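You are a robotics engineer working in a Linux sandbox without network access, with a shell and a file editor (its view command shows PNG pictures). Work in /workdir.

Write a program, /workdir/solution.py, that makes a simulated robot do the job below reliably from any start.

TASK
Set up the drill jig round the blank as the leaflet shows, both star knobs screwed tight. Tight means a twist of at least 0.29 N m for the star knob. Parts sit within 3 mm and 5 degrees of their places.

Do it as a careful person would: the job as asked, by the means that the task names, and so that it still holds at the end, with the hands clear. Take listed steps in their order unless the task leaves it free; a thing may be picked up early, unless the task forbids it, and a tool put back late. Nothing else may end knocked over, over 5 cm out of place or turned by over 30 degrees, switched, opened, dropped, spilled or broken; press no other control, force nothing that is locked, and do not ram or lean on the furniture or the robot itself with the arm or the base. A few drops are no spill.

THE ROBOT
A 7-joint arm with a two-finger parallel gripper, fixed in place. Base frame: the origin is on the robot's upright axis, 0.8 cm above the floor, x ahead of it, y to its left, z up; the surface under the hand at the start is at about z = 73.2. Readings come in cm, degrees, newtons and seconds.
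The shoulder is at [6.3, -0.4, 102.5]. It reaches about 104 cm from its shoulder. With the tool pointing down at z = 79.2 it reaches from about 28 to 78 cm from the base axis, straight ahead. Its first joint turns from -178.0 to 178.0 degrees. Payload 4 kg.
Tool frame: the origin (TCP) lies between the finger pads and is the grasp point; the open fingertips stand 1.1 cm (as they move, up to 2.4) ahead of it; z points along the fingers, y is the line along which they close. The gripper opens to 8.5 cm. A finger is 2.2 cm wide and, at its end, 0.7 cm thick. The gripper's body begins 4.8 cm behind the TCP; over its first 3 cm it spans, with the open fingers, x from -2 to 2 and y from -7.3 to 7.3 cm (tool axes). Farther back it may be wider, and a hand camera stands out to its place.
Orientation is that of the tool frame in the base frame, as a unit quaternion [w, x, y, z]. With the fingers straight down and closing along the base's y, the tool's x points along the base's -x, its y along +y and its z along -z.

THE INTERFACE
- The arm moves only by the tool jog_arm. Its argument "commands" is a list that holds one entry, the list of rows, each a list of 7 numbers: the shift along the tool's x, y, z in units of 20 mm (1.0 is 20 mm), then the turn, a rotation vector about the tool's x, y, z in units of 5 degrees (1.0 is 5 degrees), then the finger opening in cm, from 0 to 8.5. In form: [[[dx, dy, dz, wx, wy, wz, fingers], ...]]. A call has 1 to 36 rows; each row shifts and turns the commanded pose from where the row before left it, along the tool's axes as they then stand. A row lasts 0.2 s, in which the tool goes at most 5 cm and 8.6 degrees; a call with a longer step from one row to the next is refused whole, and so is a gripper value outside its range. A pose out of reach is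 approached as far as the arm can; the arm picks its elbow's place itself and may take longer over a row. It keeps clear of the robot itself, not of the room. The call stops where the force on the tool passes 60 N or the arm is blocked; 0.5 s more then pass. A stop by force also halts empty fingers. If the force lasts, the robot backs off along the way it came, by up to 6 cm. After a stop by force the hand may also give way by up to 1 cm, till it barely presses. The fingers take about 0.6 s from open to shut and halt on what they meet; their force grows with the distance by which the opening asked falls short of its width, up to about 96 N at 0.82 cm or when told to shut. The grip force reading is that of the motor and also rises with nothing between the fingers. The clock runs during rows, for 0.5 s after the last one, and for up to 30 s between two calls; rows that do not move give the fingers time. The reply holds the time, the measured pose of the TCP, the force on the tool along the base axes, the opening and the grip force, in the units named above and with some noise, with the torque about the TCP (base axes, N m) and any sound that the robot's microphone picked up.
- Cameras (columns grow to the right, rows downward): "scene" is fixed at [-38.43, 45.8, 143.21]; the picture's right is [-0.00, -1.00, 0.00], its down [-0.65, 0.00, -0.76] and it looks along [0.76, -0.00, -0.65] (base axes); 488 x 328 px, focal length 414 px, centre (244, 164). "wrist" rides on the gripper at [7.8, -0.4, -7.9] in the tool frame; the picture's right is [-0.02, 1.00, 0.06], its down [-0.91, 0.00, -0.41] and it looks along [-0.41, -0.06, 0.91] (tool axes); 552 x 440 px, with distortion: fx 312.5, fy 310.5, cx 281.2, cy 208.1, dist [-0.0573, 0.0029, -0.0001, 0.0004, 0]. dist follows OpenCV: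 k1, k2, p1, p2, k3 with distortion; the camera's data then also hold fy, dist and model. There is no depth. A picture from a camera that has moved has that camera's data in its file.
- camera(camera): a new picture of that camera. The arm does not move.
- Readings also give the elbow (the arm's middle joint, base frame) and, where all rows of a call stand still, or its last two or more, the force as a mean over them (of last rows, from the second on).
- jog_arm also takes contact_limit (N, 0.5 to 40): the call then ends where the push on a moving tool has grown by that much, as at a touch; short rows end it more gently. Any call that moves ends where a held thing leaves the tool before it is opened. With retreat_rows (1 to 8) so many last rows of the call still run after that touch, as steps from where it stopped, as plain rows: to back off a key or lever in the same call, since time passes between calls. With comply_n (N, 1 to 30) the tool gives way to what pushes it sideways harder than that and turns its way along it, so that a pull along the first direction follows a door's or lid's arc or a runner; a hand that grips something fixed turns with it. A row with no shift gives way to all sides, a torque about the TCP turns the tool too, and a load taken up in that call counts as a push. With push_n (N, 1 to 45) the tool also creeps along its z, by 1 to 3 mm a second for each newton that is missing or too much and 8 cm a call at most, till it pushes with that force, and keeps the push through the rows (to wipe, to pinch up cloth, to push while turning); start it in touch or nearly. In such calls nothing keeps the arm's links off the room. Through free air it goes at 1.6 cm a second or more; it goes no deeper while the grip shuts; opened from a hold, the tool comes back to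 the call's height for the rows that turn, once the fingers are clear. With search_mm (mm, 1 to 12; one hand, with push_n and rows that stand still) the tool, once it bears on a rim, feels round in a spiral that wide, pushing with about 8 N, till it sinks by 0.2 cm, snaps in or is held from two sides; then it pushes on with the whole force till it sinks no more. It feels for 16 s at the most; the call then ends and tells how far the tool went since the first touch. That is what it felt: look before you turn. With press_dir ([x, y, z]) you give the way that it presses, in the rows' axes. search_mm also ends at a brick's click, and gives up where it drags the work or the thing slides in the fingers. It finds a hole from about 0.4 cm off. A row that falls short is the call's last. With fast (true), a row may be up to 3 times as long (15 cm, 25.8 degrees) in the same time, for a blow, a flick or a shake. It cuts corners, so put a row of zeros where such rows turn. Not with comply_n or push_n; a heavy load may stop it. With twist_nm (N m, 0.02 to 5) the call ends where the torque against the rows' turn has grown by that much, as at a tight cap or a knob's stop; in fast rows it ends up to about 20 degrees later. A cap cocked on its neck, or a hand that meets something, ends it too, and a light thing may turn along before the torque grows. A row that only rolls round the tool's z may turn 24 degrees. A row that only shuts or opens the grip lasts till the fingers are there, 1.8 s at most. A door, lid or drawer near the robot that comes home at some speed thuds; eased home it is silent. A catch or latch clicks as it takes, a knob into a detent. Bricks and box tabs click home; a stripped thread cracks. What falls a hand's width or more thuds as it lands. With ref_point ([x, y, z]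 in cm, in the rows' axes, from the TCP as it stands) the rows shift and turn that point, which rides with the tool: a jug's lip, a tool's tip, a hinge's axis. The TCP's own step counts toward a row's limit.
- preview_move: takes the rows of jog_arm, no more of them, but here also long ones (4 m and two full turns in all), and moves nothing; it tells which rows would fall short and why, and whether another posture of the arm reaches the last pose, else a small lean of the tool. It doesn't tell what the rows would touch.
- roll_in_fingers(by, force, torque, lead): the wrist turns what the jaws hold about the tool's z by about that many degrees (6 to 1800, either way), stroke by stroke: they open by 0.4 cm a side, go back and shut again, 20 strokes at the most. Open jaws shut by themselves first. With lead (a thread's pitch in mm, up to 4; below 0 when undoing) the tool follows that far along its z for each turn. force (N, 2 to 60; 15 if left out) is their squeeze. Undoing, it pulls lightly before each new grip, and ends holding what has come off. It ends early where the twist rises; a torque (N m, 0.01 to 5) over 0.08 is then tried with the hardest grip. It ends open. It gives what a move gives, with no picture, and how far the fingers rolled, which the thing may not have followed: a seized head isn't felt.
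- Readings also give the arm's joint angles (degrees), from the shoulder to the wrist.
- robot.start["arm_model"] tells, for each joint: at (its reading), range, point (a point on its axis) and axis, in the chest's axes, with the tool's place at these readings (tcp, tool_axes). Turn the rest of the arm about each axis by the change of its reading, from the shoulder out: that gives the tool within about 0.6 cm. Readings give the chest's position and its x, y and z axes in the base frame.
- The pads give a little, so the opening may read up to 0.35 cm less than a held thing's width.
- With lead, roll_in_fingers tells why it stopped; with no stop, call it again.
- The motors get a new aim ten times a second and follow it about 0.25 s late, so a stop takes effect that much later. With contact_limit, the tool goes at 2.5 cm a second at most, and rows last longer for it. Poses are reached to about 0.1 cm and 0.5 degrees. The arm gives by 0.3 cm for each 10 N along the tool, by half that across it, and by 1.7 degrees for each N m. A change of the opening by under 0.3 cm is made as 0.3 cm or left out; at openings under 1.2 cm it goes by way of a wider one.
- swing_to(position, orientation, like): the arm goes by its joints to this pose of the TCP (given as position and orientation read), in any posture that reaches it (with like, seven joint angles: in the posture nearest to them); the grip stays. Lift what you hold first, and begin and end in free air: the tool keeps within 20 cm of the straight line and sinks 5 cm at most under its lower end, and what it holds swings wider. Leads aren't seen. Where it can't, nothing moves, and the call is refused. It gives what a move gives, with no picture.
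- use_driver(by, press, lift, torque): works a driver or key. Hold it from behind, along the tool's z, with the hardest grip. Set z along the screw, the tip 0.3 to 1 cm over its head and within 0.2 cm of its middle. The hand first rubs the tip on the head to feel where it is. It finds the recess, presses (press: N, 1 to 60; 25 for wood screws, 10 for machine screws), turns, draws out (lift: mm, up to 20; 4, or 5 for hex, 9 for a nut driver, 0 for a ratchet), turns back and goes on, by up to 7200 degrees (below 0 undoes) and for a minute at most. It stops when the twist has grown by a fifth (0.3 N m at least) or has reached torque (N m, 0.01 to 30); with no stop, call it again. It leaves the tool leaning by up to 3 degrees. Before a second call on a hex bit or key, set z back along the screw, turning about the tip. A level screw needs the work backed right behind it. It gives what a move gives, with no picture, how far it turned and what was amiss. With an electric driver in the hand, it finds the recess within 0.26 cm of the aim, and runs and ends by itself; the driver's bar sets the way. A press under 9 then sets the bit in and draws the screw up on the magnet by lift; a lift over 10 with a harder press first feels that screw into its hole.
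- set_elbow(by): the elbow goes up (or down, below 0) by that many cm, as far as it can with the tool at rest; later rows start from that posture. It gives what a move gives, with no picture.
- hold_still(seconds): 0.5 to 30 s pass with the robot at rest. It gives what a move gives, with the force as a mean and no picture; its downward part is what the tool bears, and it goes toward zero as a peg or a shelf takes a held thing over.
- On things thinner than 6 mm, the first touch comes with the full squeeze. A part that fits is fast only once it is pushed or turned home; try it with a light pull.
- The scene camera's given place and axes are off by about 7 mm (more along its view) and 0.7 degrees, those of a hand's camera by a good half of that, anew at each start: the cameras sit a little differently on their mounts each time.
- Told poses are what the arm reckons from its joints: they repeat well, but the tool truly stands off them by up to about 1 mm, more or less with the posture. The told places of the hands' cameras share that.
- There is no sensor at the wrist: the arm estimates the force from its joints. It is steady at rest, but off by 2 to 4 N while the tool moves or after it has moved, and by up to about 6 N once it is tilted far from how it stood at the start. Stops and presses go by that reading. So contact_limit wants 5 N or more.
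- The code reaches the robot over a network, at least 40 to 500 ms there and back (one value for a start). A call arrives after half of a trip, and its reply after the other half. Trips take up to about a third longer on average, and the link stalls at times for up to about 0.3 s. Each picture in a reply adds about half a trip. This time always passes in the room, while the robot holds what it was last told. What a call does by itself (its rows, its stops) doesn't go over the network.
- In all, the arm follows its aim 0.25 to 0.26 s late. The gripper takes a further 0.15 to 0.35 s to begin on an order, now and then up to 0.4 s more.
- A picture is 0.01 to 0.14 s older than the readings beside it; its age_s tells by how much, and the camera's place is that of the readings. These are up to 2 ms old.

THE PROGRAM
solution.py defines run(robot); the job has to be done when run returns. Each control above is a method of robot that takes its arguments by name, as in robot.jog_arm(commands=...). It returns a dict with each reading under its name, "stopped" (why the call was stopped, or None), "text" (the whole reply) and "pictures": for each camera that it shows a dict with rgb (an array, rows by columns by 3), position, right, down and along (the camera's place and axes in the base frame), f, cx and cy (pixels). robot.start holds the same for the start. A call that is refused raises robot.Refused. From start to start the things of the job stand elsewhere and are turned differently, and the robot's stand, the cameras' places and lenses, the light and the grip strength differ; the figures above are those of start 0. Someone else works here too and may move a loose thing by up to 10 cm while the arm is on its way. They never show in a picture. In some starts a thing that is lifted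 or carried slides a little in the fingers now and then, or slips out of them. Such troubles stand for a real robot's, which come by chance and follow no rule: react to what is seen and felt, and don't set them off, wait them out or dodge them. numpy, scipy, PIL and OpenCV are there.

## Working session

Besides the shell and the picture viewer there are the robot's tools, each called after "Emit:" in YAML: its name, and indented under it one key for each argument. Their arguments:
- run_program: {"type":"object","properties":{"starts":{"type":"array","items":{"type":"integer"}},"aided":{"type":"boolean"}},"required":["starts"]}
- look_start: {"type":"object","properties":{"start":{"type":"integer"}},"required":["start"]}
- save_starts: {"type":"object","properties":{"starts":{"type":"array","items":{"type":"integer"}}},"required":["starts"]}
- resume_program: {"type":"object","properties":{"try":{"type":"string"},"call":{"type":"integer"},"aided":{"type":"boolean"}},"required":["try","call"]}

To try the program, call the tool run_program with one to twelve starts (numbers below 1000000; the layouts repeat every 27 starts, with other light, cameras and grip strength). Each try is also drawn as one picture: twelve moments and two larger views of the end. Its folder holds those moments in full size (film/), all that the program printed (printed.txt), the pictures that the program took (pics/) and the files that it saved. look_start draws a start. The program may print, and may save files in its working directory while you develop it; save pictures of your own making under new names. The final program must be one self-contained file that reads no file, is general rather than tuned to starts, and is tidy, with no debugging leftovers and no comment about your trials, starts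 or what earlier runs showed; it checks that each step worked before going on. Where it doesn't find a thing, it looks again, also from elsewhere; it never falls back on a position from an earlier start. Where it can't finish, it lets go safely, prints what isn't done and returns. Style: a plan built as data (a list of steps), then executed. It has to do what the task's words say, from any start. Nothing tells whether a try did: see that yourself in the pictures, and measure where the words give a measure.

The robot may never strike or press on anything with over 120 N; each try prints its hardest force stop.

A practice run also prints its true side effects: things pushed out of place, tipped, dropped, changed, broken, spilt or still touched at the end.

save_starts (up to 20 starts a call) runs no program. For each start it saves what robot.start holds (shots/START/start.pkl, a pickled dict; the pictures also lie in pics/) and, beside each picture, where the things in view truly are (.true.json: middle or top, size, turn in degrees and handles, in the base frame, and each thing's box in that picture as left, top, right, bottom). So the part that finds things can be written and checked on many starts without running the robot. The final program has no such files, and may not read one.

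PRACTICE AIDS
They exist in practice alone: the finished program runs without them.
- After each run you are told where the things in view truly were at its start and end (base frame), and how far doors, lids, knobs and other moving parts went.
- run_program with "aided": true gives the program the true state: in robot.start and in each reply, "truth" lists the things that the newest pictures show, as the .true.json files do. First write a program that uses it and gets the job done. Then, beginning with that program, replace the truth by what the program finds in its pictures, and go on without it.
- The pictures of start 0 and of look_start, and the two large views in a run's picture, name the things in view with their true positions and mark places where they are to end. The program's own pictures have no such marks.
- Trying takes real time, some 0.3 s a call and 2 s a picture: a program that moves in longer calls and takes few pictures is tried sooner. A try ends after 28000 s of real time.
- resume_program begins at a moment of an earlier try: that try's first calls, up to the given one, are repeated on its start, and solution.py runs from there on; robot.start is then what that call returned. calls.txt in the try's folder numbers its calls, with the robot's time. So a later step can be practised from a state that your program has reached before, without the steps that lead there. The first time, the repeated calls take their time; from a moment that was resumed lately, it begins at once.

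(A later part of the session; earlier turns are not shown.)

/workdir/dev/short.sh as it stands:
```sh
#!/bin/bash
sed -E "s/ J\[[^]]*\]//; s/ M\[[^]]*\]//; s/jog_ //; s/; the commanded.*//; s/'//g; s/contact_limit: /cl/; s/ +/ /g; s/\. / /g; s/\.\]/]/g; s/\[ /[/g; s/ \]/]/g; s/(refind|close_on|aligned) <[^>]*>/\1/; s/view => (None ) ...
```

```bash
cd /workdir && cat src/d_bench.py && cat dev/hooks.py && cat dev/x3.py && cat dev/build.sh
```

```text
# ---------------------------------------------------------------- the bench

class Bench:
    """Knows where things are, and moves the arm among them."""

    def __init__(self, arm):
        self.arm = arm
        self.base = self.leaflet = self.table = None
        self.loose, self.done = [], []
        self.clutter = np.zeros((0, 3))

    @property
    def level(self):
        return self.base.at[2] if self.base else TABLE_GUESS

    def seat(self, step):
        return replace(self.base, kind=step.kind, at=self.base.world(step.seat))

    def jig(self):
        return [self.base] + [self.seat(step) for step in self.done]

    def obstacles(self, near, distance=22, skip=None):
        """Points on the known things round a place."""
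        points = np.vstack([self.leaflet.points] + [body.skin() for body in self.jig() + self.loose if body is not skip])
        return points[norm((points - near)[:, :2]) < distance]

    def relief(self, margin):
        """A function that tells how high things stand within a margin round points."""
        def cells(points):
            return tuple(np.moveaxis((2 * (points - self.base.at)[..., :2] + 140).round().astype(int).clip(0, 280), -1, 0))

        tops, heights = np.vstack([self.obstacles(self.base.at, 65), self.clutter]), np.full((281, 281), self.level)
        np.maximum.at(heights, cells(tops), tops[:, 2])
        heights = ndimage.maximum_filter(heights, int(4 * margin) + 1)
        return lambda points: heights[cells(points)]

    def route(self, poses, load, margin):
        """Bend a straight path sideways and upward into the lowest short one that keeps a load off all things."""
        relief, places, tolls = self.relief(margin), [], []
        shifts = np.outer(np.arange(-30, 31) / 2, rot_z(heading(poses[-1].at - poses[0].at))[:, 1])
        for pose in poses:
            points = pose.world(load) + shifts[:, None]
            lifts = (relief(points) + margin - points[..., 2]).max(1).clip(0)
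            places.append(pose.at + shifts + np.outer(lifts, UP))
            brink = (5 - self.table.margin(points[:, -1])).clip(0) if self.arm.held else 0
            tolls.append(1 + (lifts - lifts.min()) / 2 + brink + 10 * self.arm.overreach(Pose(places[-1], pose.axes)).clip(0))
        totals, choices = 1e6 * norm(shifts), []
        for before, after, toll in zip(places, places[1:], tolls[1:]):
            lengths = norm((after[:, None] - before)[..., :2])
            sums = totals + np.hypot(lengths, margin) * toll[:, None] + 1e6 * (lengths > 2 * margin)
            totals = sums.min(1)
            choices.append(sums.argmin(1))
        lanes = [len(shifts) // 2]
        for choice in reversed(choices):
            lanes.insert(0, choice[lanes[0]])
        count = np.arange(len(poses))
        places = np.array(places)[count, lanes]
        places[:, 2] = np.max(places[:, 2] - 1.5 * margin * (np.abs(count - count[:, None]) - .5).clip(0), 1)
        return [self.arm.within_reach(Pose(place, pose.axes)) for place, pose in zip(places, poses)]

    def travel(self, goal):
        """Take the empty hand to a pose, well over the top of the jig."""
        arm = self.arm
        arm.right_elbow()
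        poses = [pose.raised(max(0, self.level + 15 - pose.at[2])) for pose in arm.path([goal], 3.5)]
        arm.move(*(self.route(poses, hand_skin(WIDE), 2.5) if self.leaflet else poses), goal, stride=4.5)

    def carry(self, goal):
        """Take the held part to a pose slowly and no higher than need be, so that a fall does no harm."""
        arm = self.arm
        poses = [pose.raised(self.level - pose.at[2]) for pose in arm.path([goal], 1.3)]
        load = np.vstack([hand_skin(arm.held.width), arm.held.skin(), arm.held.middle])
        arm.move(*self.route(poses, load, 1.5 if arm.held.kind.block else 1), goal, stride=2)

    def view_from(self, target, distance, azimuth, tilt):
        """Look at a point, with less tilt if the arm would be cramped."""
        poses = [self.arm.viewpoint(target, distance, azimuth, less) for less in range(tilt, -1, -2)]
        self.travel(self.arm.within_reach(next((pose for pose in poses if self.arm.cramp(pose) < -8), poses[-1])))
        return self.arm.look()

    def sight_base(self):
        """A first view of the base: where the scene camera shows it, or else anywhere round the hand."""
        arm, height = self.arm, TABLE_GUESS + BASE.face
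        scene = View(arm.robot.camera(camera="scene")["pictures"]["scene"])
        spotted = spot_base(scene, Chart(arm.shoulder, np.eye(3), 100, 100, .3), height)
        sweep = [arm.shoulder * [1, 1, 0] + rot_z(arm.bearing(arm.pose.at) + angle) @ [56, 0, height]
                 for angle in (0, 25, -25, 50, -50)]
        for place in ([spotted.top] if spotted else []) + sweep:
            view = self.view_from(place, 38, arm.bearing(place), 20)
            base = outline_base(view, place)
            if base:
                return view, base
        raise Trouble("the jig base was not found")

    def find_jig(self):
        """Find the base, calibrate the hand camera on it and find the leaflet."""
        arm, sights = self.arm, [self.sight_base()]
        top, outward = sights[0][1].top, arm.bearing(sights[0][1].at)
        for side, tilt in ((0, 24), (-110, 0), (-50, 0), (50, 0), (110, 0)):
            view = self.view_from(top - rot_z(outward + side)[:, 0], 25, outward + side, tilt)
            sights.append((view, outline_base(view, top)))
        views, sights = [view for view, _ in sights], [sight for sight in sights if sight[1]]
        base = calibrate(arm.mount, sights)
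        if len(sights) < 4 or base.match < .75:
            raise Trouble("the views of the jig base do not agree")
        self.base, self.leaflet = base, find_leaflet(views, base, outward)
        if not self.leaflet:
            raise Trouble("the leaflet was not found")

    def survey(self):
        """Look the whole table over for the jig, the parts that are still needed and other things."""
        if not self.leaflet:
            self.find_jig()
        leaflet, views, self.arm.fingers = self.leaflet, [], WIDE
        for depth, side, tilt in ((-6, 9, 30), (-4, 27, 32), (-24, 24, 10), (-24, 8, 24),
                                  (-24, -8, 8), (-24, -24, 24), (-4, -27, 32), (-6, -9, 30)):
            views.append(self.view_from(leaflet.at + leaflet.axes @ [depth, side, 0], 31, heading(leaflet.axes[:, 0]), tilt))
            views[-1].mask(leaflet.points)
        chart = Chart(leaflet.at - 10 * leaflet.axes[:, 0], leaflet.axes, 30, 46, .12)
        first, self.table = not self.table, self.table or Table(views, chart, self.base)
        self.follow_jig(views, chart)
        wanted = [step.kind for step in PLAN if step not in self.done]
        found = find_parts(views, chart, self.base, self.table, wanted)
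        self.loose = [body for body in found
                      if first or any(old.kind is body.kind and norm(old.at - body.at) < 1 for old in self.loose)]
        self.clutter = find_clutter(views, chart, [self.base] + self.loose, self.table)
        places = [body.middle for body in found + [self.seat(PLAN[len(self.done)])] if body not in self.loose]
        for kind in wanted:
            if sum(body.kind is kind for body in self.loose) < wanted.count(kind):
                self.hunt(kind, views, chart, places)
                self.clutter = find_clutter(views, chart, [self.base] + self.loose, self.table)

    def follow_jig(self, views, chart):
        """Find the base anew if it has been shifted."""
        field = chart.edge_field(views, self.base.top[2])
        tries = [fit(body, views, [.5, .5, 0, 0, 0, 2]) for body in [self.base] + candidates(chart, field, self.base, 3)]
        best = max(tries, key=lambda body: body.match)
        if norm(best.at - self.base.at) > .4 or abs(wrap(best.yaw - self.base.yaw, 180)) > 2:
            self.base = replace(best, axes=rot_z(self.base.yaw + wrap(best.yaw - self.base.yaw, 180)))

    def hunt(self, kind, views, chart, places):
        """Seek a part that has fallen or been moved, and look closely at the likeliest places."""
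        model, known, seen = replace(self.base, kind=kind), self.jig() + self.loose, []
        places = spot_colour(model, views, chart, known, self.table)[:8] + places
        guesses = [find_fallen(model, place, views, self.table, known, 6) for place in places]
        while guesses and len(seen) < 3 and all(body.match < .68 for body in seen):
            guess = max(guesses, key=lambda body: body.match)
            guesses = [body for body in guesses if norm(body.middle - guess.middle) > 1.5 and body.match > guess.match - .15]
            seen.append(self.inspect(guess))
        best = max(seen, key=lambda body: body.match, default=None)
        if best and best.match > .55:
            self.loose.append(best)

    def inspect(self, guess):
        """A part near a guess, in whatever attitude close views from three sides show."""
        arm, place, options = self.arm, guess.middle, []
        points = self.obstacles(place, 35)
        for side, tilt in product(range(-100, 101, 25), range(0, 61, 12)):
            pose = arm.viewpoint(place, 22 + guess.size / 2, arm.bearing(place) + side, tilt)
            sight = pose.axes @ arm.mount.axes[:, 2]
            screened = norm(self.leaflet.points[:, None] - place + np.outer(range(4, 22, 2), sight)).min() < 1.5
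            if arm.reaches(pose) and not screened and hand_gaps(pose, points, WIDE).min(initial=9) > 2:
                options.append((tilt * (1 + abs(side) / 100), sight, pose))
        if len(options) < 3:
            return guess
        chosen = max(combinations(options, 3), key=lambda three: min(
            .6, *(norm(a[1] - b[1]) for a, b in combinations(three, 2))) - sum(option[0] for option in three) / 600)
        views, arm.fingers = [], WIDE
        for _, _, pose in chosen:
            self.travel(pose)
            views.append(arm.look())
        body = find_fallen(replace(self.base, kind=guess.kind), place, views, self.table, self.jig() + self.loose, 16)
        if len(body.kind.drums) == 1 and body.tip > 90:
            body = body.posed(body.middle, body.axes * [1, -1, -1])
        if body.tip < (2 if body.kind.block else 8):
            body = body.posed(body.middle, rot_z(body.yaw))
        gap = body.skin()[:, 2].min() - self.level
        return replace(body, at=body.at - gap * (gap < .3) * UP)

    def refind(self, part, view):
        """A loose part as a close view shows it, or None if it is no longer there."""
        if part.tip:
            seen = fit(part, [view], [.3, .3], (8, 5, 3, 2))
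            return part if seen.match > .35 and norm(seen.at - part.at) < .5 else None
        chart = Chart(part.at, np.eye(3), part.size + 3, part.size + 3, .08)
        near = norm((chart.points - part.at)[..., :2]) < 1.5
        found = [fit(body, [view], [.5, .5, 0, 0, 0, 3 * bool(part.kind.block or part.kind.lobes)], (4, 3, 2, 2))
                 for body in [part] + candidates(chart, chart.edge_field([view, view], part.top[2]), part, 2, near)]
        found = [body if norm(body.at - part.at) < .4 else confirm(body, [view], self.table) for body in found]
        best = max(found, key=lambda body: body.match)
        return best if best.match > .45 else None

    def track_jig(self, view):
        """Bring the base up to date with a close view."""
        others = self.jig()[1:] + ([view.tool.carry(self.arm.held)] if self.arm.held else [])
        base = fit(self.base, [view], [.5, .5, .05, 0, 0, 2], (10, 6, 3, 2), others)
        if base.match < .5:
            raise Trouble("the jig is not where it was")
        self.base = replace(base, at=np.array([*base.at[:2], self.level]))
        return base

    def free_spots(self, size):
        """Spots for a part on the table, the roomiest and nearest first."""
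        chart = Chart(self.table.at, self.table.axes, *self.table.half, 1)
        spots = chart.points + self.level * UP
        room = np.minimum(ndimage.distance_transform_edt(self.relief(.5)(spots) <= self.level), self.table.margin(spots) - 2)
        far = norm((spots - self.arm.shoulder)[..., :2])
        cost = norm(spots - self.arm.pose.at) - 12 * np.minimum(room - size, 3) + 5 * (far - 63).clip(0)
        good = (room > 1.9) & (far > 36) & (far < 73) & (np.indices(far.shape).sum(0) % 2 == 0)
        return spots[good][np.argsort(cost[good])]




# ---- DEV HOOKS (not part of the final file)
import pickle as _pk, traceback as _tb, builtins as _bi
np.set_printoptions(precision=2, suppress=True, linewidth=220)
_LOG = {}
def _log(*a):
    if 'txt' not in _LOG: _LOG['txt'] = open(_LOG.get('name', 'log.txt'), 'w')
    _bi.print(*a, file=_LOG['txt'], flush=True)
def print(*a):
    _log('PRINT', *a); _bi.print(*a)
def _s(x):
    if isinstance(x, Body): return '<%s %s y%.1f t%.1f m%.2f>' % (x.kind.name, x.at, x.yaw, np.degrees(np.arccos(np.clip(x.axes[2, 2], -1, 1))), x.match)
    if isinstance(x, Pose): return '<%s %s>' % (x.at, hand_angles(x.axes))
    if isinstance(x, Step): return '#%d:%s' % (PLAN.index(x), x.kind.name)
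    if isinstance(x, View): return 'view'
    if isinstance(x, float): return '%.2f' % x
    return str(x)[:80]
class _Rec:
    def __init__(s, robot, save=True):
        s._r, s.start, s.Refused, s._n, s._p = robot, robot.start, robot.Refused, 0, 0
        s._f = open('log.pkl', 'wb') if save else None
        s._dump('start', {}, robot.start)
    def _dump(s, name, k, o):
        if not s._f: return
        o = dict(o); o['pictures'] = {c: {**p, 'rgb': cv2.imencode('.png', np.asarray(p['rgb']))[1]} for c, p in o.get('pictures', {}).items()}
        _pk.dump((name, k, o), s._f); s._f.flush()
    def __getattr__(s, name):
        def call(**k):
            o = getattr(s._r, name)(**k); s._n += 1; s._dump(name, k, o)
            opt = {a: b for a, b in k.items() if a not in ('commands', 'press_dir')}
            if name == 'camera':
                s._p += 1; _log('    %d pic %d' % (s._n, s._p)); _LOG['truth'] = o.get('truth')
            elif 'position' in o:
                _LOG['truth'] = o.get('truth') or _LOG.get('truth')
                r = k['commands'][0] if 'commands' in k else [[0]]
                _log('    %d t%.0f %s n%d g%.1f %s -> %s F%s M%s op%.2f/%.0f %s' % (s._n, o['t'], name[:4], len(r), r[-1][-1], opt or '', _s(tool_pose(o)), np.round(o['wrist_force']), np.array(o['moment']), o['opening'], o['grasp_force'], (o['stopped'] or '')[-90:]), o.get('fingers rolled', ''), 'SHORT' * ('out of reach' in o['text']), 'J%s' % np.round(o['joint angles']).astype(int))
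            else: _log('    %d %s %s' % (s._n, name, o['text'][:300]))
            return o
        return call
def _trace(cls, name, after=None):
    f = getattr(cls, name, None)
    if not f: return
    def g(self, *a, **k):
        if not after: _log(name, *map(_s, a))
        r = f(self, *a, **k)
        if after: _log(' ', name, *map(_s, a), '=>', _s(r), after(self, r))
        return r
    setattr(cls, name, g)
def _true(b):
    T = _LOG.get('truth')
    if not T or b is None: return ''
    t = min(T, key=lambda t: norm(b.middle - t['centre']) + 5 * (t['name'].split()[-1] != b.kind.name.split()[-1]))
    return 'TRUE %s err %s tilt %s yaw %s' % (t['name'], np.array([*(b.middle - t['centre'])[:2], b.at[2] - t['foot_top_z'][0]]), t.get('tilt'), t.get('yaw'))
for _n in ('attempt', 'pick', 'set_down', 'insert', 'tighten', 'let_go'): _trace(Fitter, _n)
_trace(Fitter, 'see_held', lambda s, r: _s(s.arm.held) + _s(s.arm.pose.carry(s.arm.held)) + _true(s.arm.pose.carry(s.arm.held)))
_trace(Fitter, 'close_on', lambda s, r: _s(s.arm.held))
_trace(Fitter, 'proud', lambda s, r: _true(s.bench.seat([p for p in PLAN if p not in s.bench.done][0])) if len(s.bench.done) < len(PLAN) else '')
_trace(Fitter, 'press', lambda s, r: _true(s.bench.seat([p for p in PLAN if p not in s.bench.done][0])))
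_trace(Fitter, 'start_thread', lambda s, r: '')
_trace(Bench, 'inspect', lambda s, r: _true(r))
_trace(Bench, 'refind', lambda s, r: _true(r))
_trace(Bench, 'track_jig', lambda s, r: _true(r))
_trace(Bench, 'survey', lambda s, r: '\n     ' + '\n     '.join(map(_s, s.loose)))
_trace(Bench, 'find_jig', lambda s, r: '%s s%.3f %s' % (_s(s.base), s.base.scale, s.arm.mount.error))
_run = run
def run(robot, save=True):
    try: _run(_Rec(robot, save))
    except Exception: print(_tb.format_exc()[-700:])
_POS = {'0': [39.4, 28.9, 103.8], '1': [31.2, 37.5, 105.8], '2': [-3.3, 44.7, 102.3], '3': [7.6, 36.9, 107.6], '4': [47.5, 9.5, 102.1], '5': [46.0, 2.4, 107.0], '6': [45.2, 8.4, 106.9], '7': [22.9, 39.8, 102.1], '8': [26.0, 37.8, 107.2], '9': [43.8, 32.1, 105.5], '10': [12.0, 48.9, 101.2], '11': [42.6, 7.9, 109.2], '12': [-1.8, 45.9, 101.8], '13': [49.1, -19.6, 102.4], '14': [-7.7, 45.3, 99.7], '15': [-8.9, 45.1, 100.9], '16': [26.7, 37.5, 108.1], '17': [45.5, 29.6, 106.4], '18': [42.3, 8.8, 106.5], '19': [44.8, 10.3, 106.0], '20': [11.0, 40.8, 99.5], '21': [13.8, 46.4, 104.8], '22': [40.4, 22.0, 109.4], '23': [19.3, 37.6, 105.3], '24': [45.8, 5.2, 103.5], '25': [17.5, 42.5, 108.3], '26': [10.9, 36.0, 110.3], '27': [35.8, 28.9, 101.9], '28': [16.4, 43.0, 108.3], '29': [33.7, 30.1, 100.2], '30': [15.2, 43.5, 104.3], '31': [45.8, 4.4, 106.1], '32': [48.3, 7.4, 102.3], '33': [45.7, 4.6, 106.2]}
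def _which(robot):
    k = min(_POS, key=lambda k: norm(np.array(_POS[k]) - robot.start['position']))
    return int(k) if norm(np.array(_POS[k]) - robot.start['position']) < .2 else -1
_PLAIN, _STAIRS, _NDROP = {4, 14, 22, 8, 23, 18}, {4, 18, 22}, 4
_job = _run
def _run(robot):
    n = _which(robot); rng = np.random.default_rng(int(abs(sum(robot.start['position'])) * 100)); armed = []
    drops = [] if n in _PLAIN else list(rng.choice(16, _NDROP, replace=False))
    carry, jog, insert, tighten = Bench.carry, Arm.jog, Fitter.insert, Fitter.tighten
    def insert2(s, step):
        if PLAN.index(step) in drops: drops.remove(PLAN.index(step)); armed.append(1)
        return insert(s, step)
    def jog2(s, rows, **k):
        if armed and s.held and not k and len(rows) > 7:
            armed.clear(); i = rng.integers(2, len(rows) - 3); _log('INJECT row', i, len(rows))
            r = s.robot.jog_arm(commands=[[[*map(float, row), 0. if j < i else float(s.held.width + .8)] for j, row in enumerate(rows[:i + 4])]])
            rows = np.zeros((1, 6))
        return jog(s, rows, **k)
    def tighten2(s, step):
        global TIGHT
        if n not in _STAIRS or step is not PLAN[-1]: return tighten(s, step)
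        for TIGHT in (.12, .2, .29, .45, .45, .6, .8, 1., 1.3, 1.7):
            tighten(s, step); s.arm.look(); T = _LOG['truth']; seat = s.bench.seat(step)
            _log('STAIR', TIGHT, [(t['name'], t['yaw'], t['centre']) for t in T if t['name'] == 'jig base' or t['name'] == 'star knob' and norm(seat.at - t['centre']) < 6])
    Fitter.insert, Arm.jog, Fitter.tighten = insert2, jog2, tighten2
    _job(robot)
#!/bin/bash
# dev/build.sh [final] [extra.py]
cd /workdir; cat src/*.py > solution.py
if [ "$1" != final ]; then cat dev/hooks.py $1 >> solution.py; fi
python3 -c "import ast;ast.parse(open('/workdir/solution.py').read())" && wc -l solution.py
```

```bash
cd /workdir && cat src/b_vision.py
```

```text
# ---------------------------------------------------------------- pictures

def tool_pose(reading):
    w, x, y, z = reading["orientation"]
    return Pose(np.array(reading["position"], float), Rotation.from_quat([x, y, z, w]).as_matrix())


def camera_pose(picture):
    axes = np.array([picture["right"], picture["down"], picture["along"]]).T
    return np.array(picture["position"], float), Rotation.from_matrix(axes).as_matrix()


def lookup(plane, pixels):
    columns, rows = (pixels[..., i].round().clip(0, plane.shape[1 - i] - 1).astype(int) for i in (0, 1))
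    return plane[rows, columns]


def edge_vectors(image):
    """A picture's edges as vectors of their doubled angle, up to 1 long."""
    dx, dy = (cv2.Sobel(image, cv2.CV_32F, i, 1 - i, scale=1 / 8) for i in (1, 0))
    xx, yy, xy = (np.einsum("ijk,ijk->ij", a, b) for a, b in ((dx, dx), (dy, dy), (dx, dy)))
    return np.stack([xx - yy, 2 * xy]) / (xx + yy + 50)


def correlate(field, offsets, tangents):
    """For each cell of a field of edge vectors: how well an outline round it fits."""
    half = int(np.abs(offsets).max()) + 1
    columns, rows = (offsets + half).round().astype(int).T
    doubled, score = 2 * np.radians(heading(tangents.T) + 90), 0
    for plane, values in zip(field, (np.cos(doubled), np.sin(doubled))):
        kernel = np.zeros((2 * half + 1,) * 2, np.float32)
        np.add.at(kernel, (rows, columns), values / len(offsets))
        score = score + cv2.filter2D(plane, -1, kernel, borderType=cv2.BORDER_CONSTANT)
    return score


class Mount:
    """The hand camera's told place on the tool, and its error (shift, turn) in the camera's axes."""

    def __init__(self, reading, picture):
        tool, (eye, axes) = tool_pose(reading), camera_pose(picture)
        self.at, self.axes = tool.local(eye), tool.axes.T @ axes
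        self.set_error(np.zeros(6))

    def set_error(self, error):
        self.error, self.twist = error, turn(error[3:])


class View:
    """A picture with its camera; with a mount, one of the hand camera."""

    def __init__(self, picture, mount=None, opening=WIDE):
        self.image = cv2.GaussianBlur(np.asarray(picture["rgb"], np.float32), (0, 0), .8)
        self.focal = np.array([picture["f"], picture.get("fy", picture["f"])])
        self.centre = np.array([picture["cx"], picture["cy"]])
        self.lens = picture.get("dist", np.zeros(5))
        self.told_eye, self.told_axes = camera_pose(picture)
        self.mount, self.opening = mount, opening
        self.clear = np.zeros(self.image.shape[:2], np.uint8)
        self.clear[3:-3, 3:-3] = 1
        if mount:
            axes = self.told_axes @ mount.axes.T
            self.tool = Pose(self.told_eye - axes @ mount.at, axes)
            self.mask_fingers()

    def mask(self, points):
        """Ignore the part of the picture that a convex thing covers."""
        cv2.fillConvexPoly(self.clear, cv2.convexHull(self.project(points).round().astype(np.int32)), 0)

    def without(self, bodies):
        view = copy(self)
        view.clear = self.clear.copy()
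        for body in bodies:
            view.mask(body.skin())
        view.clear = cv2.erode(view.clear, np.ones((9, 9)))
        return view

    def mask_fingers(self):
        pad, tip = self.opening / 2, tip_reach(self.opening)
        slack = .1 if self.mount.error.any() else .6
        for side in (-1, 1):
            for half, thick, near, far in ((1.1, 1.2, 0, -4), (2, 3.2, -3.8, -8)):
                box = np.array([[x * (half + slack), side * y, tip + z] for x in (-1, 1)
                                for y in (pad - slack, pad + thick + slack) for z in (near + slack, far)])
                self.mask(self.tool.world(box))

    @cached_property
    def edges(self):
        return edge_vectors(self.image) * self.clear

    @property
    def eye(self):
        return self.told_eye + self.told_axes @ self.mount.error[:3] if self.mount else self.told_eye

    def project(self, points):
        axes = self.told_axes @ self.mount.twist if self.mount else self.told_axes
        p = (points - self.eye) @ axes
        depth = np.maximum(p[..., 2], .5)
        x, y = p[..., 0] / depth, p[..., 1] / depth
        k1, k2, p1, p2, k3 = self.lens
        r2 = np.minimum(x * x + y * y, 2.5)
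        gain = 1 + r2 * (k1 + r2 * (k2 + r2 * k3)) + 2 * (p1 * y + p2 * x)
        return np.stack([x * gain + p2 * r2, y * gain + p1 * r2], -1) * self.focal + self.centre

    def sees(self, pixels):
        """Whether pixels lie in the picture and are not masked."""
        return lookup(self.clear, pixels) > 0

    def colours(self, pixels):
        return cv2.remap(self.image, pixels.astype(np.float32), None, cv2.INTER_CUBIC,
                         borderMode=cv2.BORDER_REPLICATE)

    def sample(self, points):
        """The colours of those points that are in sight."""
        pixels = self.project(points)
        return self.colours(pixels[None])[0][self.sees(pixels)]

    def seek_edges(self, points, tangents, reach):
        """For each edge point: its pixel, normal, distance to the picture's edge and that edge's weight."""
        pixels = self.project(points)
        along = self.project(points + .01 * tangents) - pixels
        normals = along[:, ::-1] * [1, -1] / (norm(along)[:, None] + 1e-12)
        steps = np.arange(-reach - 1.5, reach + 1.51, .5)
        profile = self.colours(pixels[:, None] + normals[:, None] * steps[:, None])
        slope = norm(profile[:, 2:] - profile[:, :-2])
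        before, here, after, steps = slope[:, :-2], slope[:, 1:-1], slope[:, 2:], steps[2:-2]
        peak = (here >= before) & (here > after)
        best = (peak * np.sqrt(here) * np.exp(-.5 * (steps / reach) ** 2)).argmax(1)
        before, here, after, peak = (a[np.arange(len(best)), best] for a in (before, here, after, peak))
        offset = steps[best] + .25 * peak * (before - after) / np.minimum(before - 2 * here + after, -1e-6)
        return pixels, normals, offset, peak * np.clip((here - 2) / 8, 0, 1)

    def finger_edges(self):
        """The pale side faces of the open fingers, as marks that are fixed to the tool."""
        edges, pad = [], self.opening / 2
        for side in (-1, 1):
            edges += [segment((1.1, side * (pad + y), -2), (1.1, side * (pad + y), .6)) for y in (.16, .68)]
            edges += [segment((1.1, side * (pad + .2), .75), (1.1, side * (pad + .64), .75), .1),
                      segment((1.1, side * (pad - .12), .75), (-1.1, side * (pad - .12), .75))]
        edges = np.vstack(edges)
        return self.tool.world(edges[:, :3]), edges[:, 3:] @ self.tool.axes.T


def fit(body, views, slack, reaches=(5, 3, 2), others=(), frame=np.eye(3), mount=None):
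    """Move a body till its outline lies on the pictures' edges.

    slack tells how far it may shift (3), turn (3) and scale (1). Other bodies may hide it.
    With a mount, the camera's error is fitted too.
    """
    slack = np.concatenate([slack, np.zeros(7 - len(slack)), np.full(6, .7 if mount else 0.)])
    free, change = np.flatnonzero(slack), np.zeros(13)
    error, match = mount.error if mount else None, 0.

    def apply(trial):
        if mount:
            mount.set_error(error + trial[7:])
        return body.moved(trial, frame)

    def pixels_of(trial):
        moved = apply(trial)
        return np.vstack([v.project(moved.world(p) if rides else p) for v, p, rides in marks])

    for reach in reaches:
        now, marks, found = apply(change), [], []
        for view in views:
            edges = now.outline(view.eye)
            points = now.world(edges[:, :3])
            seen = view.sees(view.project(points))
            for other in others:
                seen &= ~other.hides(points, view.eye, .12)
            if seen.sum() >= 12:
                marks.append((view, edges[seen, :3], True))
                found.append(view.seek_edges(points[seen], edges[seen, 3:] @ now.axes.T, reach))
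            if mount:
                points, tangents = view.finger_edges()
                marks.append((view, points, False))
                found.append(view.seek_edges(points, tangents, reach))
        if not found:
            return replace(body, match=0.)
        pixels, normals, offsets, strengths = (np.concatenate(part) for part in zip(*found))
        slopes = np.stack([((pixels_of(change + 1e-4 * np.eye(13)[i]) - pixels) * normals).sum(1) / 1e-4
                           for i in free], 1)
        step = np.zeros(len(free))
        for i in range(1, 9):
            weights = .3 * strengths / (1 + ((offsets - slopes @ step) / max(.5, reach / i)) ** 2)
            step = np.linalg.solve(slopes.T @ (slopes * weights[:, None]) + np.diag(slack[free] ** -2.),
                                   slopes.T @ (weights * offsets) - change[free] / slack[free] ** 2)
        change[free] += step
        match = np.mean(strengths * np.clip(1.35 - .65 * np.abs(offsets - slopes @ step), 0, 1))
    return replace(apply(change), match=match)


class Chart:
    """A level grid onto which pictures are laid, as if seen from straight above."""

    def __init__(self, centre, axes, depth, breadth, cell):
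        xs, ys = np.meshgrid(np.arange(-depth, depth, cell), np.arange(-breadth, breadth, cell))
        self.points = np.dstack([xs, ys]) @ axes[:, :2].T + [*centre[:2], 0]
        self.axes, self.cell = axes, cell

    def place(self, column, row, height):
        return self.points[0, 0] + self.axes @ [column * self.cell, row * self.cell, height]

    def lay(self, view, height):
        pixels = view.project(self.points + height * UP)
        return view.colours(pixels), view.sees(pixels)

    def edge_field(self, views, height):
        """The edges that the views agree on at a height."""
        laid = [self.lay(view, height) for view in views]
        count = np.maximum(sum(seen for _, seen in laid), 1.5)
        return (sum(edge_vectors(image) * seen for image, seen in laid) / count).astype(np.float32)

    def match_face(self, field, body, yaws):
        """For each cell: how well a body's face fits the edge field there, and at which yaw."""
        edges = body.face_edges() * body.scale / self.cell
        best, best_yaw = np.full(field.shape[1:], -1.), np.zeros(field.shape[1:])
        for yaw in yaws:
            score = correlate(field, edges[:, :3] @ rot_z(yaw)[:2].T, edges[:, 3:] @ rot_z(yaw)[:2].T)
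            best_yaw[score > best] = yaw + heading(self.axes[:, 0])
            best = np.maximum(best, score)
        return best, best_yaw


# ---------------------------------------------------------------- finding things

def spot_base(view, chart, height):
    """The broadest blue patch of a picture as a base with its face at a height, or None."""
    image, seen = chart.lay(view, height)
    blueness = -tint(image)[..., :2].sum(-1) * seen
    deepest = ndimage.uniform_filter(blueness, int(5 / chart.cell)).max()
    patch = blueness > max(.1, .35 * deepest)
    depth = ndimage.distance_transform_edt(ndimage.binary_closing(patch, iterations=int(.9 / chart.cell)))
    if depth.max() * chart.cell < 2.5:
        return None
    labels, _ = ndimage.label(depth * chart.cell > 1)
    cells = np.argwhere(labels == labels.flat[depth.argmax()])[:, ::-1]
    (column, row), sides, angle = cv2.minAreaRect(cells.astype(np.float32))
    scale = (max(sides) * chart.cell + 2) / BASE.block[0]
    axes = chart.axes @ rot_z(angle + (90 if sides[1] > sides[0] else 0))
    return Body(BASE, chart.place(column, row, height - scale * BASE.face), axes, scale)


def outline_base(view, near):
    """The bare base in one picture of the hand camera, taken to be as high as a guess, or None."""
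    rough = spot_base(view, Chart(near, np.eye(3), 25, 25, .15), near[2])
    if rough is None:
        return None
    slack = [1, 1, 0, .5, .5, 4, .08]
    tries = [fit(rough.moved(np.array([x, 0, 0, 0, 0, 0, -abs(x) / 11]), rough.axes), [view], slack, (12, 7, 4, 2))
             for x in (0, -.8, .8)]
    best = max(tries, key=lambda body: body.match)
    return best if best.match > .7 else None


def calibrate(mount, sights):
    """Find the camera's error and the base from (view, base as that view alone shows it) pairs."""
    marks = np.array([[x, y, BASE.face] for x in (-9, 0, 9) for y in (-4, 4)])
    first = replace(sights[0][1], axes=rot_z(sights[0][1].yaw))
    targets = [view.project(base.world(marks * ([1, 1, 1] if base.axes[:, 0] @ first.axes[:, 0] > 0 else [-1, -1, 1])))
               for view, base in sights]

    def apply(x):
        mount.set_error(x[5:])
        return first.moved(np.array([*x[:3], 0, 0, *x[3:5]]), np.eye(3))

    def misses(x):
        points = apply(x).world(marks)
        return np.concatenate([(view.project(points) - target).ravel()
                               for (view, _), target in zip(sights, targets)] + [x[5:]])

    base = apply(least_squares(misses, np.zeros(11), loss="soft_l1", x_scale="jac").x)
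    return fit(base, [view for view, _ in sights], [1, 1, 1, 0, 0, 2, .05], (5, 4, 3, 2), mount=mount)


def find_leaflet(views, base, outward):
    """Find the leaflet behind the base by the steps from table to white at its lower edge and its sides."""
    def rise(grid):
        """The mean step in whiteness at each inner column of a grid of points."""
        white = np.ma.stack([np.ma.array(np.log(view.colours(pixels).min(-1).clip(0) + 20), mask=~view.sees(pixels))
                             for view in views for pixels in [view.project(grid)]])
        steps = (white[..., 2:] - white[..., :-2]).clip(-.6, .6).mean(0).filled(0).mean(0)
        return np.pad(ndimage.uniform_filter1d(steps, 3), 1)

    def lower_edge(yaw):
        chart, height = Chart(base.at + 16 * rot_z(yaw)[:, 0], rot_z(yaw), 13, 17, .2), base.at[2] + .8
        steps = rise(chart.points[::3] + height * UP)
        return steps.max(), yaw, chart.place(steps.argmax(), len(chart.points) / 2, height)

    yaw = max(map(lower_edge, outward + np.arange(-45, 46, 2.5)))[1]
    strength, yaw, foot = max(map(lower_edge, yaw + np.arange(-2, 2.1, .5)))
    if strength < .12:
        return None
    sides = np.arange(-36, 36, .2)
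    steps = rise(Leaflet(foot, rot_z(yaw), 0).grid(np.arange(.5, 10, .5), sides))
    pairs = (steps[:, None] - steps) * (np.abs(sides - sides[:, None] - 43) < 6)
    right, left = sides[list(np.unravel_index(pairs.argmax(), pairs.shape))]
    return Leaflet(foot + rot_z(yaw)[:, 1] * (right + left) / 2, rot_z(yaw), (left - right) / 2)


def tint(colours):
    """Logarithms of red to green, of green to blue and of the brightness."""
    colours = colours.clip(0) + 8
    logs = np.log(colours)
    return np.stack([logs[..., 0] - logs[..., 1], logs[..., 1] - logs[..., 2], np.log(colours.mean(-1))], -1)


class Table:
    """The table's colour, taken round the base, and the rectangle that this colour fills."""

    def __init__(self, views, chart, base):
        spots = np.vstack([base.world(ring(np.zeros(3), r)[:, :3] * [2, 1, 1]) for r in (7.5, 8.5)])
        self.tint = np.median(tint(np.vstack([view.sample(spots) for view in views])), 0)[:2]
        votes = sum(seen * np.sign(.15 - norm(tint(image)[..., :2] - self.tint))
                    for image, seen in (chart.lay(view, base.at[2]) for view in views))
        labels, _ = ndimage.label(ndimage.binary_opening(votes > 0, iterations=3))
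        cells = np.argwhere((labels > 0) & (np.bincount(labels.ravel())[labels] > 100 / chart.cell ** 2))
        centre, sides, angle = cv2.minAreaRect(np.float32(cells[:, ::-1]))
        self.at, self.axes = chart.place(*centre, base.at[2]), chart.axes @ rot_z(angle)
        self.half = np.array(sides) * chart.cell / 2

    def margin(self, points):
        """How far inside its edge points lie."""
        return (self.half - np.abs((points - self.at) @ self.axes[:, :2])).min(-1)

    def border(self):
        corners = self.at + np.array([[-1, -1], [1, -1], [1, 1], [-1, 1]]) * self.half @ self.axes[:, :2].T
        return np.vstack([np.linspace(corners[i - 1], corners[i], 30) for i in range(4)])


def colour_miss(body, views, table):
    """How far a body is from its kind's colour. Faces glint, so a wall counts more for the brightness."""
    kind, tints = body.kind, []
    for view in views:
        if kind.block:
            face = wall = np.array([[x, y, 1] for x in np.linspace(-.4, .4, 9) for y in (-.35, .35)]) * kind.block
        else:
            face = ring(kind.face * UP, .36 * kind.width)[:, :3]
            wall = [rot_z(heading(body.local(view.eye)) + angle) @ [.45 * kind.width, 0, max(kind.face - .6, .2)]
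                    for angle in range(-40, 41, 10)]
            if abs((view.eye - body.top) @ body.axes[:, 2]) < .6 * norm(view.eye - body.top):
                face = wall
        ground = tint(view.sample(np.vstack([ring(body.at, r + kind.width / 2)[:, :3] for r in (3, 7)])))
        ground = ground[norm(ground[:, :2] - table.tint) < .15]
        face, wall = (tint(view.sample(body.world(spots))) for spots in (face, wall))
        if len(face) > 6 and len(wall) and len(ground) > 12:
            face, wall, ground = (np.median(samples, 0) for samples in (face, wall, ground))
            tints.append([*face[:2], (face[2] + 2 * wall[2]) / 3 - ground[2]])
    if not tints:
        return 1.
    seen = np.median(tints, 0)
    return norm([2, 2, 1] * (seen - seen.clip(*np.transpose(kind.tints))))


def candidates(chart, field, model, count, allowed=True):
    """The places where a standing part's face fits the edge field best."""
    yaws = np.arange(0, 180, 1.5) if model.kind.block else np.arange(0, 60, 10) if model.kind.lobes else [0]
    score, yaw = chart.match_face(field, model, yaws)
    peaks = np.argwhere((score == ndimage.maximum_filter(score, int(2 / chart.cell))) & (score > .3) & allowed)
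    peaks = sorted(peaks, key=lambda cell: -score[tuple(cell)])[:count]
    return [replace(model, at=chart.place(column, row, model.at[2]), axes=rot_z(yaw[row, column]))
            for row, column in peaks]


def confirm(body, views, table, rise=0.):
    """Fit a candidate in the nearest views and rate it by its outline and its colour."""
    rim = body.world(body.face_edges()[:, :3])
    views = sorted((view for view in views if view.sees(view.project(rim)).mean() > .4),
                   key=lambda view: norm(view.eye - body.at))[:3]
    spin = 3 if body.kind.block or body.kind.lobes else 0
    body = fit(body, views, [.5, .5, rise, 0, 0, spin], (4, 3, 2))
    matches = [fit(body, [view], [.15, .15], (2, 2)).match for view in views]
    return replace(body, match=np.mean(matches or 0) - .6 * colour_miss(body, views, table))


def find_parts(views, chart, base, table, wanted):
    """The standing parts of the wanted kinds; where kinds compete for a place, the best fit wins."""
    fields, found = {}, []
    for large in (True, False):
        taken = [body.distance(chart.points + body.middle[2] * UP) for body in [base, *found]]
        allowed, rated = np.min(taken, 0) > .6, []
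        for kind in (kind for kind in dict.fromkeys(wanted) if bool(kind.block) == large):
            for lift in {0, kind.rest}:
                model = replace(base, kind=kind, at=base.at + lift * UP, axes=np.eye(3))
                level = kind.face + lift
                if level not in fields:
                    fields[level] = chart.edge_field(views, model.top[2])
                rated += [confirm(body, views, table, .3 if kind.rest else 0)
                          for body in candidates(chart, fields[level], model, 3 if large else 12, allowed)]
        for body in sorted(rated, key=lambda body: -body.match):
            spare = sum(other.kind is body.kind for other in found) < wanted.count(body.kind)
            if spare and body.match > .5 and all(norm((other.at - body.at)[:2]) > 1.5 for other in found):
                found.append(body)
    return found


def strange_pixels(view, bodies, table):
    """The pixels over the table that show neither the table nor a known thing."""
    def cover(points):
        hull = cv2.convexHull(view.project(points).round().astype(np.int32))
        return cv2.fillConvexPoly(0 * view.clear, hull, 1) & view.clear > 0

    def like_most(region, shade):
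        usual = np.median(colours[region], 0) if region.any() else np.ones(3)
        return region & (colours @ usual > .992 * lengths * norm(usual)) & (lengths > shade * norm(usual))

    colours, strange = view.image + 8, cover(table.border())
    lengths = norm(colours)
    strange &= ~like_most(strange, 0)
    for body in bodies:
        if body.kind.block:
            strange &= ~like_most(cover(body.skin()), .5 if body.kind is BLANK else 0)
        for x, r, foot, top in body.kind.drums:
            strange &= ~cover(body.world(np.vstack([ring((x, 0, z), r + .4)[:, :3] for z in (foot, top + .3)])))
    return strange


def spot_colour(model, views, chart, bodies, table):
    """The places, best first, where a kind's colour shows on an unknown thing."""
    spots = np.array([chart.points[::3, ::3] + (model.at[2] + height) * UP for height in np.arange(.5, 8.1, .75)])
    total = count = 0
    for view in views:
        tints = tint(view.image)
        tints[..., 2] -= np.median(tints[..., 2][view.clear > 0])
        misses = np.abs(tints - tints.clip(*np.transpose(model.kind.tints)))
        alike = (strange_pixels(view, bodies, table) & (norm(misses[..., :2]) < .06)) * np.exp(-2 * misses[..., 2])
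        share = cv2.GaussianBlur(np.float32(alike), (0, 0), .4 * model.size * view.focal[0] / (view.eye - model.at)[2])
        pixels = view.project(spots)
        total, count = total + view.sees(pixels) * lookup(share, pixels), count + view.sees(pixels)
    score = total / np.maximum(count, 2) * (1 - .03 * (spots[..., 2] - model.at[2]))
    peaks = (score == ndimage.maximum_filter(score, (23, 9, 9))) & (score > .03)
    return list(spots[peaks][np.argsort(-score[peaks])])


def attitudes(kind):
    """Attitudes that sample the ways in which a part may have come to rest."""
    if kind.block:
        return Rotation.from_euler("ZYX", list(product(range(0, 180, 6), range(-28, 29, 14), (-25, 0, 25))), True).as_matrix()
    return [rot_z(yaw) @ turn([0, tip, 0]) @ rot_z(spin)
            for tip in range(0, 181 if len(kind.drums) > 1 else 91, 18)
            for yaw in np.linspace(0, 360, int(1 + 20 * np.sin(np.radians(tip))), endpoint=False)
            for spin in ((0, 30) if kind.lobes else (0,))]


def match_attitudes(model, centre, spots, views):
    """For each attitude of a part, the spot round a centre where its outline fits the views best."""
    fields, found = [], []
    for view in views:
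        origin, zoom = view.project(centre), (2.5 if model.kind.block else 7) * norm(view.eye - centre) / view.focal[0]
        cells = (zoom * (view.project(spots) - origin)).round().astype(int)
        half = np.abs(cells).max() + 40
        warp = np.column_stack([zoom * np.eye(2), half - zoom * origin])
        field = [cv2.warpAffine(cv2.GaussianBlur(plane, (0, 0), .5 / zoom), warp, (2 * half + 1,) * 2) for plane in view.edges]
        fields.append((view, origin, zoom, field, (cells[:, 1] + half, cells[:, 0] + half)))
    count = np.maximum(sum(view.sees(view.project(spots)) for view in views), 2)
    for axes in attitudes(model.kind):
        body, score = model.posed(centre, axes), 0
        for view, origin, zoom, field, cells in fields:
            edges = body.outline(view.eye)
            pixels, ahead = (view.project(body.world(edges[:, :3] + step * edges[:, 3:])) for step in (0, .01))
            score = score + correlate(field, zoom * (pixels - origin), ahead - pixels)[cells]
        score = score / count * (spots[:, 2] + body.skin()[:, 2].min() - centre[2] > model.at[2] - .4)
        found.append(replace(body.posed(spots[score.argmax()], axes), match=score.max()))
    return found


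def stem_excess(pin, views):
    """By how much more steel shows at a lying pin's stem than at its tip, which is thinner."""
    excess = 0
    for view in views:
        sight = pin.local(view.eye)
        across = np.outer(np.linspace(-.9, .9, 37), rot_z(heading(sight))[:, 1])
        for sign in (-1, 1):
            strips = np.array([across + (1.7 - sign * along) * UP for along in np.linspace(1.05, 1.5, 6)])
            white = view.colours(view.project(pin.world(strips))).min(-1)
            excess += sign * (white - np.percentile(white, 35)).clip(0).mean() * max(0, .5 - abs(sight[2]) / norm(sight))
    return excess


def find_fallen(model, centre, views, table, others, tries):
    """The best fit of a part in any attitude round a place; the model stands on the table."""
    spots = centre + (np.indices((21, 21, 21)).reshape(3, -1).T / 10 - 1) * (np.array([1.2, 1.2, 2.2]) + model.size / 3)
    views = sorted(views, key=lambda view: (not view.sees(view.project(centre)), norm(view.eye - centre)))[:3]
    others = [other for other in others if other.distance(centre) < model.size + 6]
    best = replace(model, match=0.)
    for body in sorted(match_attitudes(model, centre, spots, views), key=lambda body: -body.match)[:tries]:
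        spin = 12 if body.kind.block or body.kind.lobes else 0
        body = fit(body, views, [.5, .5, .5, 12, 12, spin], (10, 6, 3, 2) if body.kind.block else (5, 3, 2), others, body.axes)
        body.match -= .6 * colour_miss(body, views, table)
        if body.kind is PIN:
            body.match += np.clip(stem_excess(body, views) / 100, -.06, .06)
        if body.match > best.match and body.skin()[:, 2].min() > model.at[2] - .5 and not any(o.cuts(body) for o in others):
            best = body
    return best


def find_clutter(views, chart, bodies, table):
    """Points on the edges of unknown things, at every height at which the views agree on them."""
    views, points = [view.without(bodies) for view in views], []
    apart = np.min([body.distance(chart.points + body.top[2] * UP) for body in bodies
                    if body.at[2] < table.at[2] + .7], 0) > 1.1
    for height in np.arange(.4, 3.7, .4):
        cells = np.hypot(*chart.edge_field(views, table.at[2] + height)) > .55
        labels, _ = ndimage.label(cells & apart & (table.margin(chart.points) > 1.2 + height / 2), np.ones((3, 3)))
        cells = (labels > 0) & (np.bincount(labels.ravel())[labels] > 20)
        points.append(chart.points[cells][::4] + (table.at[2] + height) * UP)
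    return np.vstack(points)
```

```bash
cd /workdir && diff dev/src_013/e_job.py src/e_job.py | grep '^<' | head -120; cat dev/around.sh dev/span.sh dev/knob.sh
```

```text
<     """Poses of the tool, with their cost, that take a toppled round part by its head."""
<     _, _, foot, top = max(part.kind.drums, key=lambda drum: drum[1])
<     head = part.world(max((foot + top) / 2, top - 1) * UP)
<     for azimuth, tilt in product(heading(part.axes[2]) + np.arange(0, 360, 10), range(24, 337, 4)):
<         axes = part.axes @ hand_axes(azimuth, tilt)
<                 pose = Pose(head - axes @ [side * (1.1 - depth), 0, tip_reach(part.width) - depth], axes)
<         for spin in range(0, 360, 180 if held.kind.block else 15):
<         """The attitude in which a held part can be put on the table: upright, else lying; or None."""
<         for axes in [np.eye(3)] if held.kind.block else [np.eye(3), sideways]:
<             return (20 if axes[2, 2] > .5 else 80) + .7 * max(0, arccos(-axes[2] @ held.axes[2]) - 45)
<         pose = self.best_pose(grips(part, bench.level), part, 3, -.1 if part.tip else -.3, detour)
<         if not pose:
<         across = held.axes[:, 1] if part.kind.block else [0, 1, 0] - held.axes[1, 2] * held.axes[:, 2]
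<         arm.held = held.moved(np.array([0, -held.top[1], 0, *square, 0]), np.eye(3))
<             points = pose.world(np.vstack([hand_skin(held.opening), held.skin()]))
<             if np.any(relief(points) > np.maximum(points[:, 2] - .3, bench.level)):
<             askew = abs(abs(wrap(heading(pose.carry(held).axes[:, 2]) - arm.bearing(pose.at))) - 110) * bool(target.tip)
<             return askew if askew < 30 else np.inf
<                     arm.bear_down(goal.at[2], step.push)
<                 if arm.pose.at[2] < goal.at[2] + .55:
<         arm.push(8, np.tile([0, 0, 0, 0, 0, 2.], (min(20, int(arm.joints[6] + 165) // 10), 1)))
<             if not arm.held:
<                 tips = seat.world((step.kind.low + .2) * UP)
<                 arm.touches(Pose(tips, arm.pose.axes).backed(tip_reach(seat.width)), 12, stride=.5)
<             arm.held = None
<             arm.fingers = arm.opening
<         """Press a part that stands proud home with the fingertips."""
<         arm.grip(1.45 * seat.scale if step.kind in (SPACER, WASHER) else 0)
<         pose = Pose(np.array([*seat.at[:2], seat.skin()[:, 2].max()]), arm.pose.axes).backed(tip_reach(arm.opening))
<         arm.bear_down(pose.at[2], 40)
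<         arm.rise(1)
<         arm.fingers = seat.opening
<         if step.screw:
<             self.tighten(step)
<         elif self.arm.held:
<         for _ in range(3):
<             height = self.proud(step)
<             if height < .2:
<             (self.tighten if step.screw else self.press)(step)
<         raise Trouble(f"the {step.kind.name} stands {height:.1f} cm proud")
#!/bin/bash
# around.sh run start lines [nth PRINT]
f=/workdir/runs/$1_start$2/log.txt; n=$(grep -n PRINT $f | sed -n "${4:-1}p" | cut -d: -f1)
head -$n $f | tail -$3 | /workdir/dev/short.sh
#!/bin/bash
# span.sh run start from to : log lines between two calls, without the survey's
awk -v a=$3 -v b=$4 '/^    [0-9]+ /{n=$1} n>=a&&n<=b' /workdir/runs/$1_start$2/log.txt | /workdir/dev/short.sh | grep -vE "^ <|^ [0-9]+ pic| g8.5 ->" | cut -c1-${5:-140}
#!/bin/bash
# knob.sh run start pattern lines
f=/workdir/runs/$1_start$2/log.txt; n=$(grep -n "$3" $f | head -1 | cut -d: -f1)
tail -n +$n $f | sed -E "s/ J\[[^]]*\]//; s/jog_ //; s/; the commanded.*//; s/'//g; s/contact_limit: /cl/; s/ +/ /g; s/\. / /g; s/\.\]/]/g; s/\[ /[/g; s/ \]/]/g; s/view => (None )?//; s/TRUE [a-z ]* err/ERR/; s/by: 1080, force: 20, //; s/, lead: 1.5//; s/, ref_point[^}]*//; s/the twist at the wrist rose to the torque asked for/TIGHT/; s/ as was asked/ STOP/; s/star //g" | grep -vE "^ <|^ [0-9]+ pic| g8.5 ->|^tighten" | cut -c1-150 | head -$4
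```

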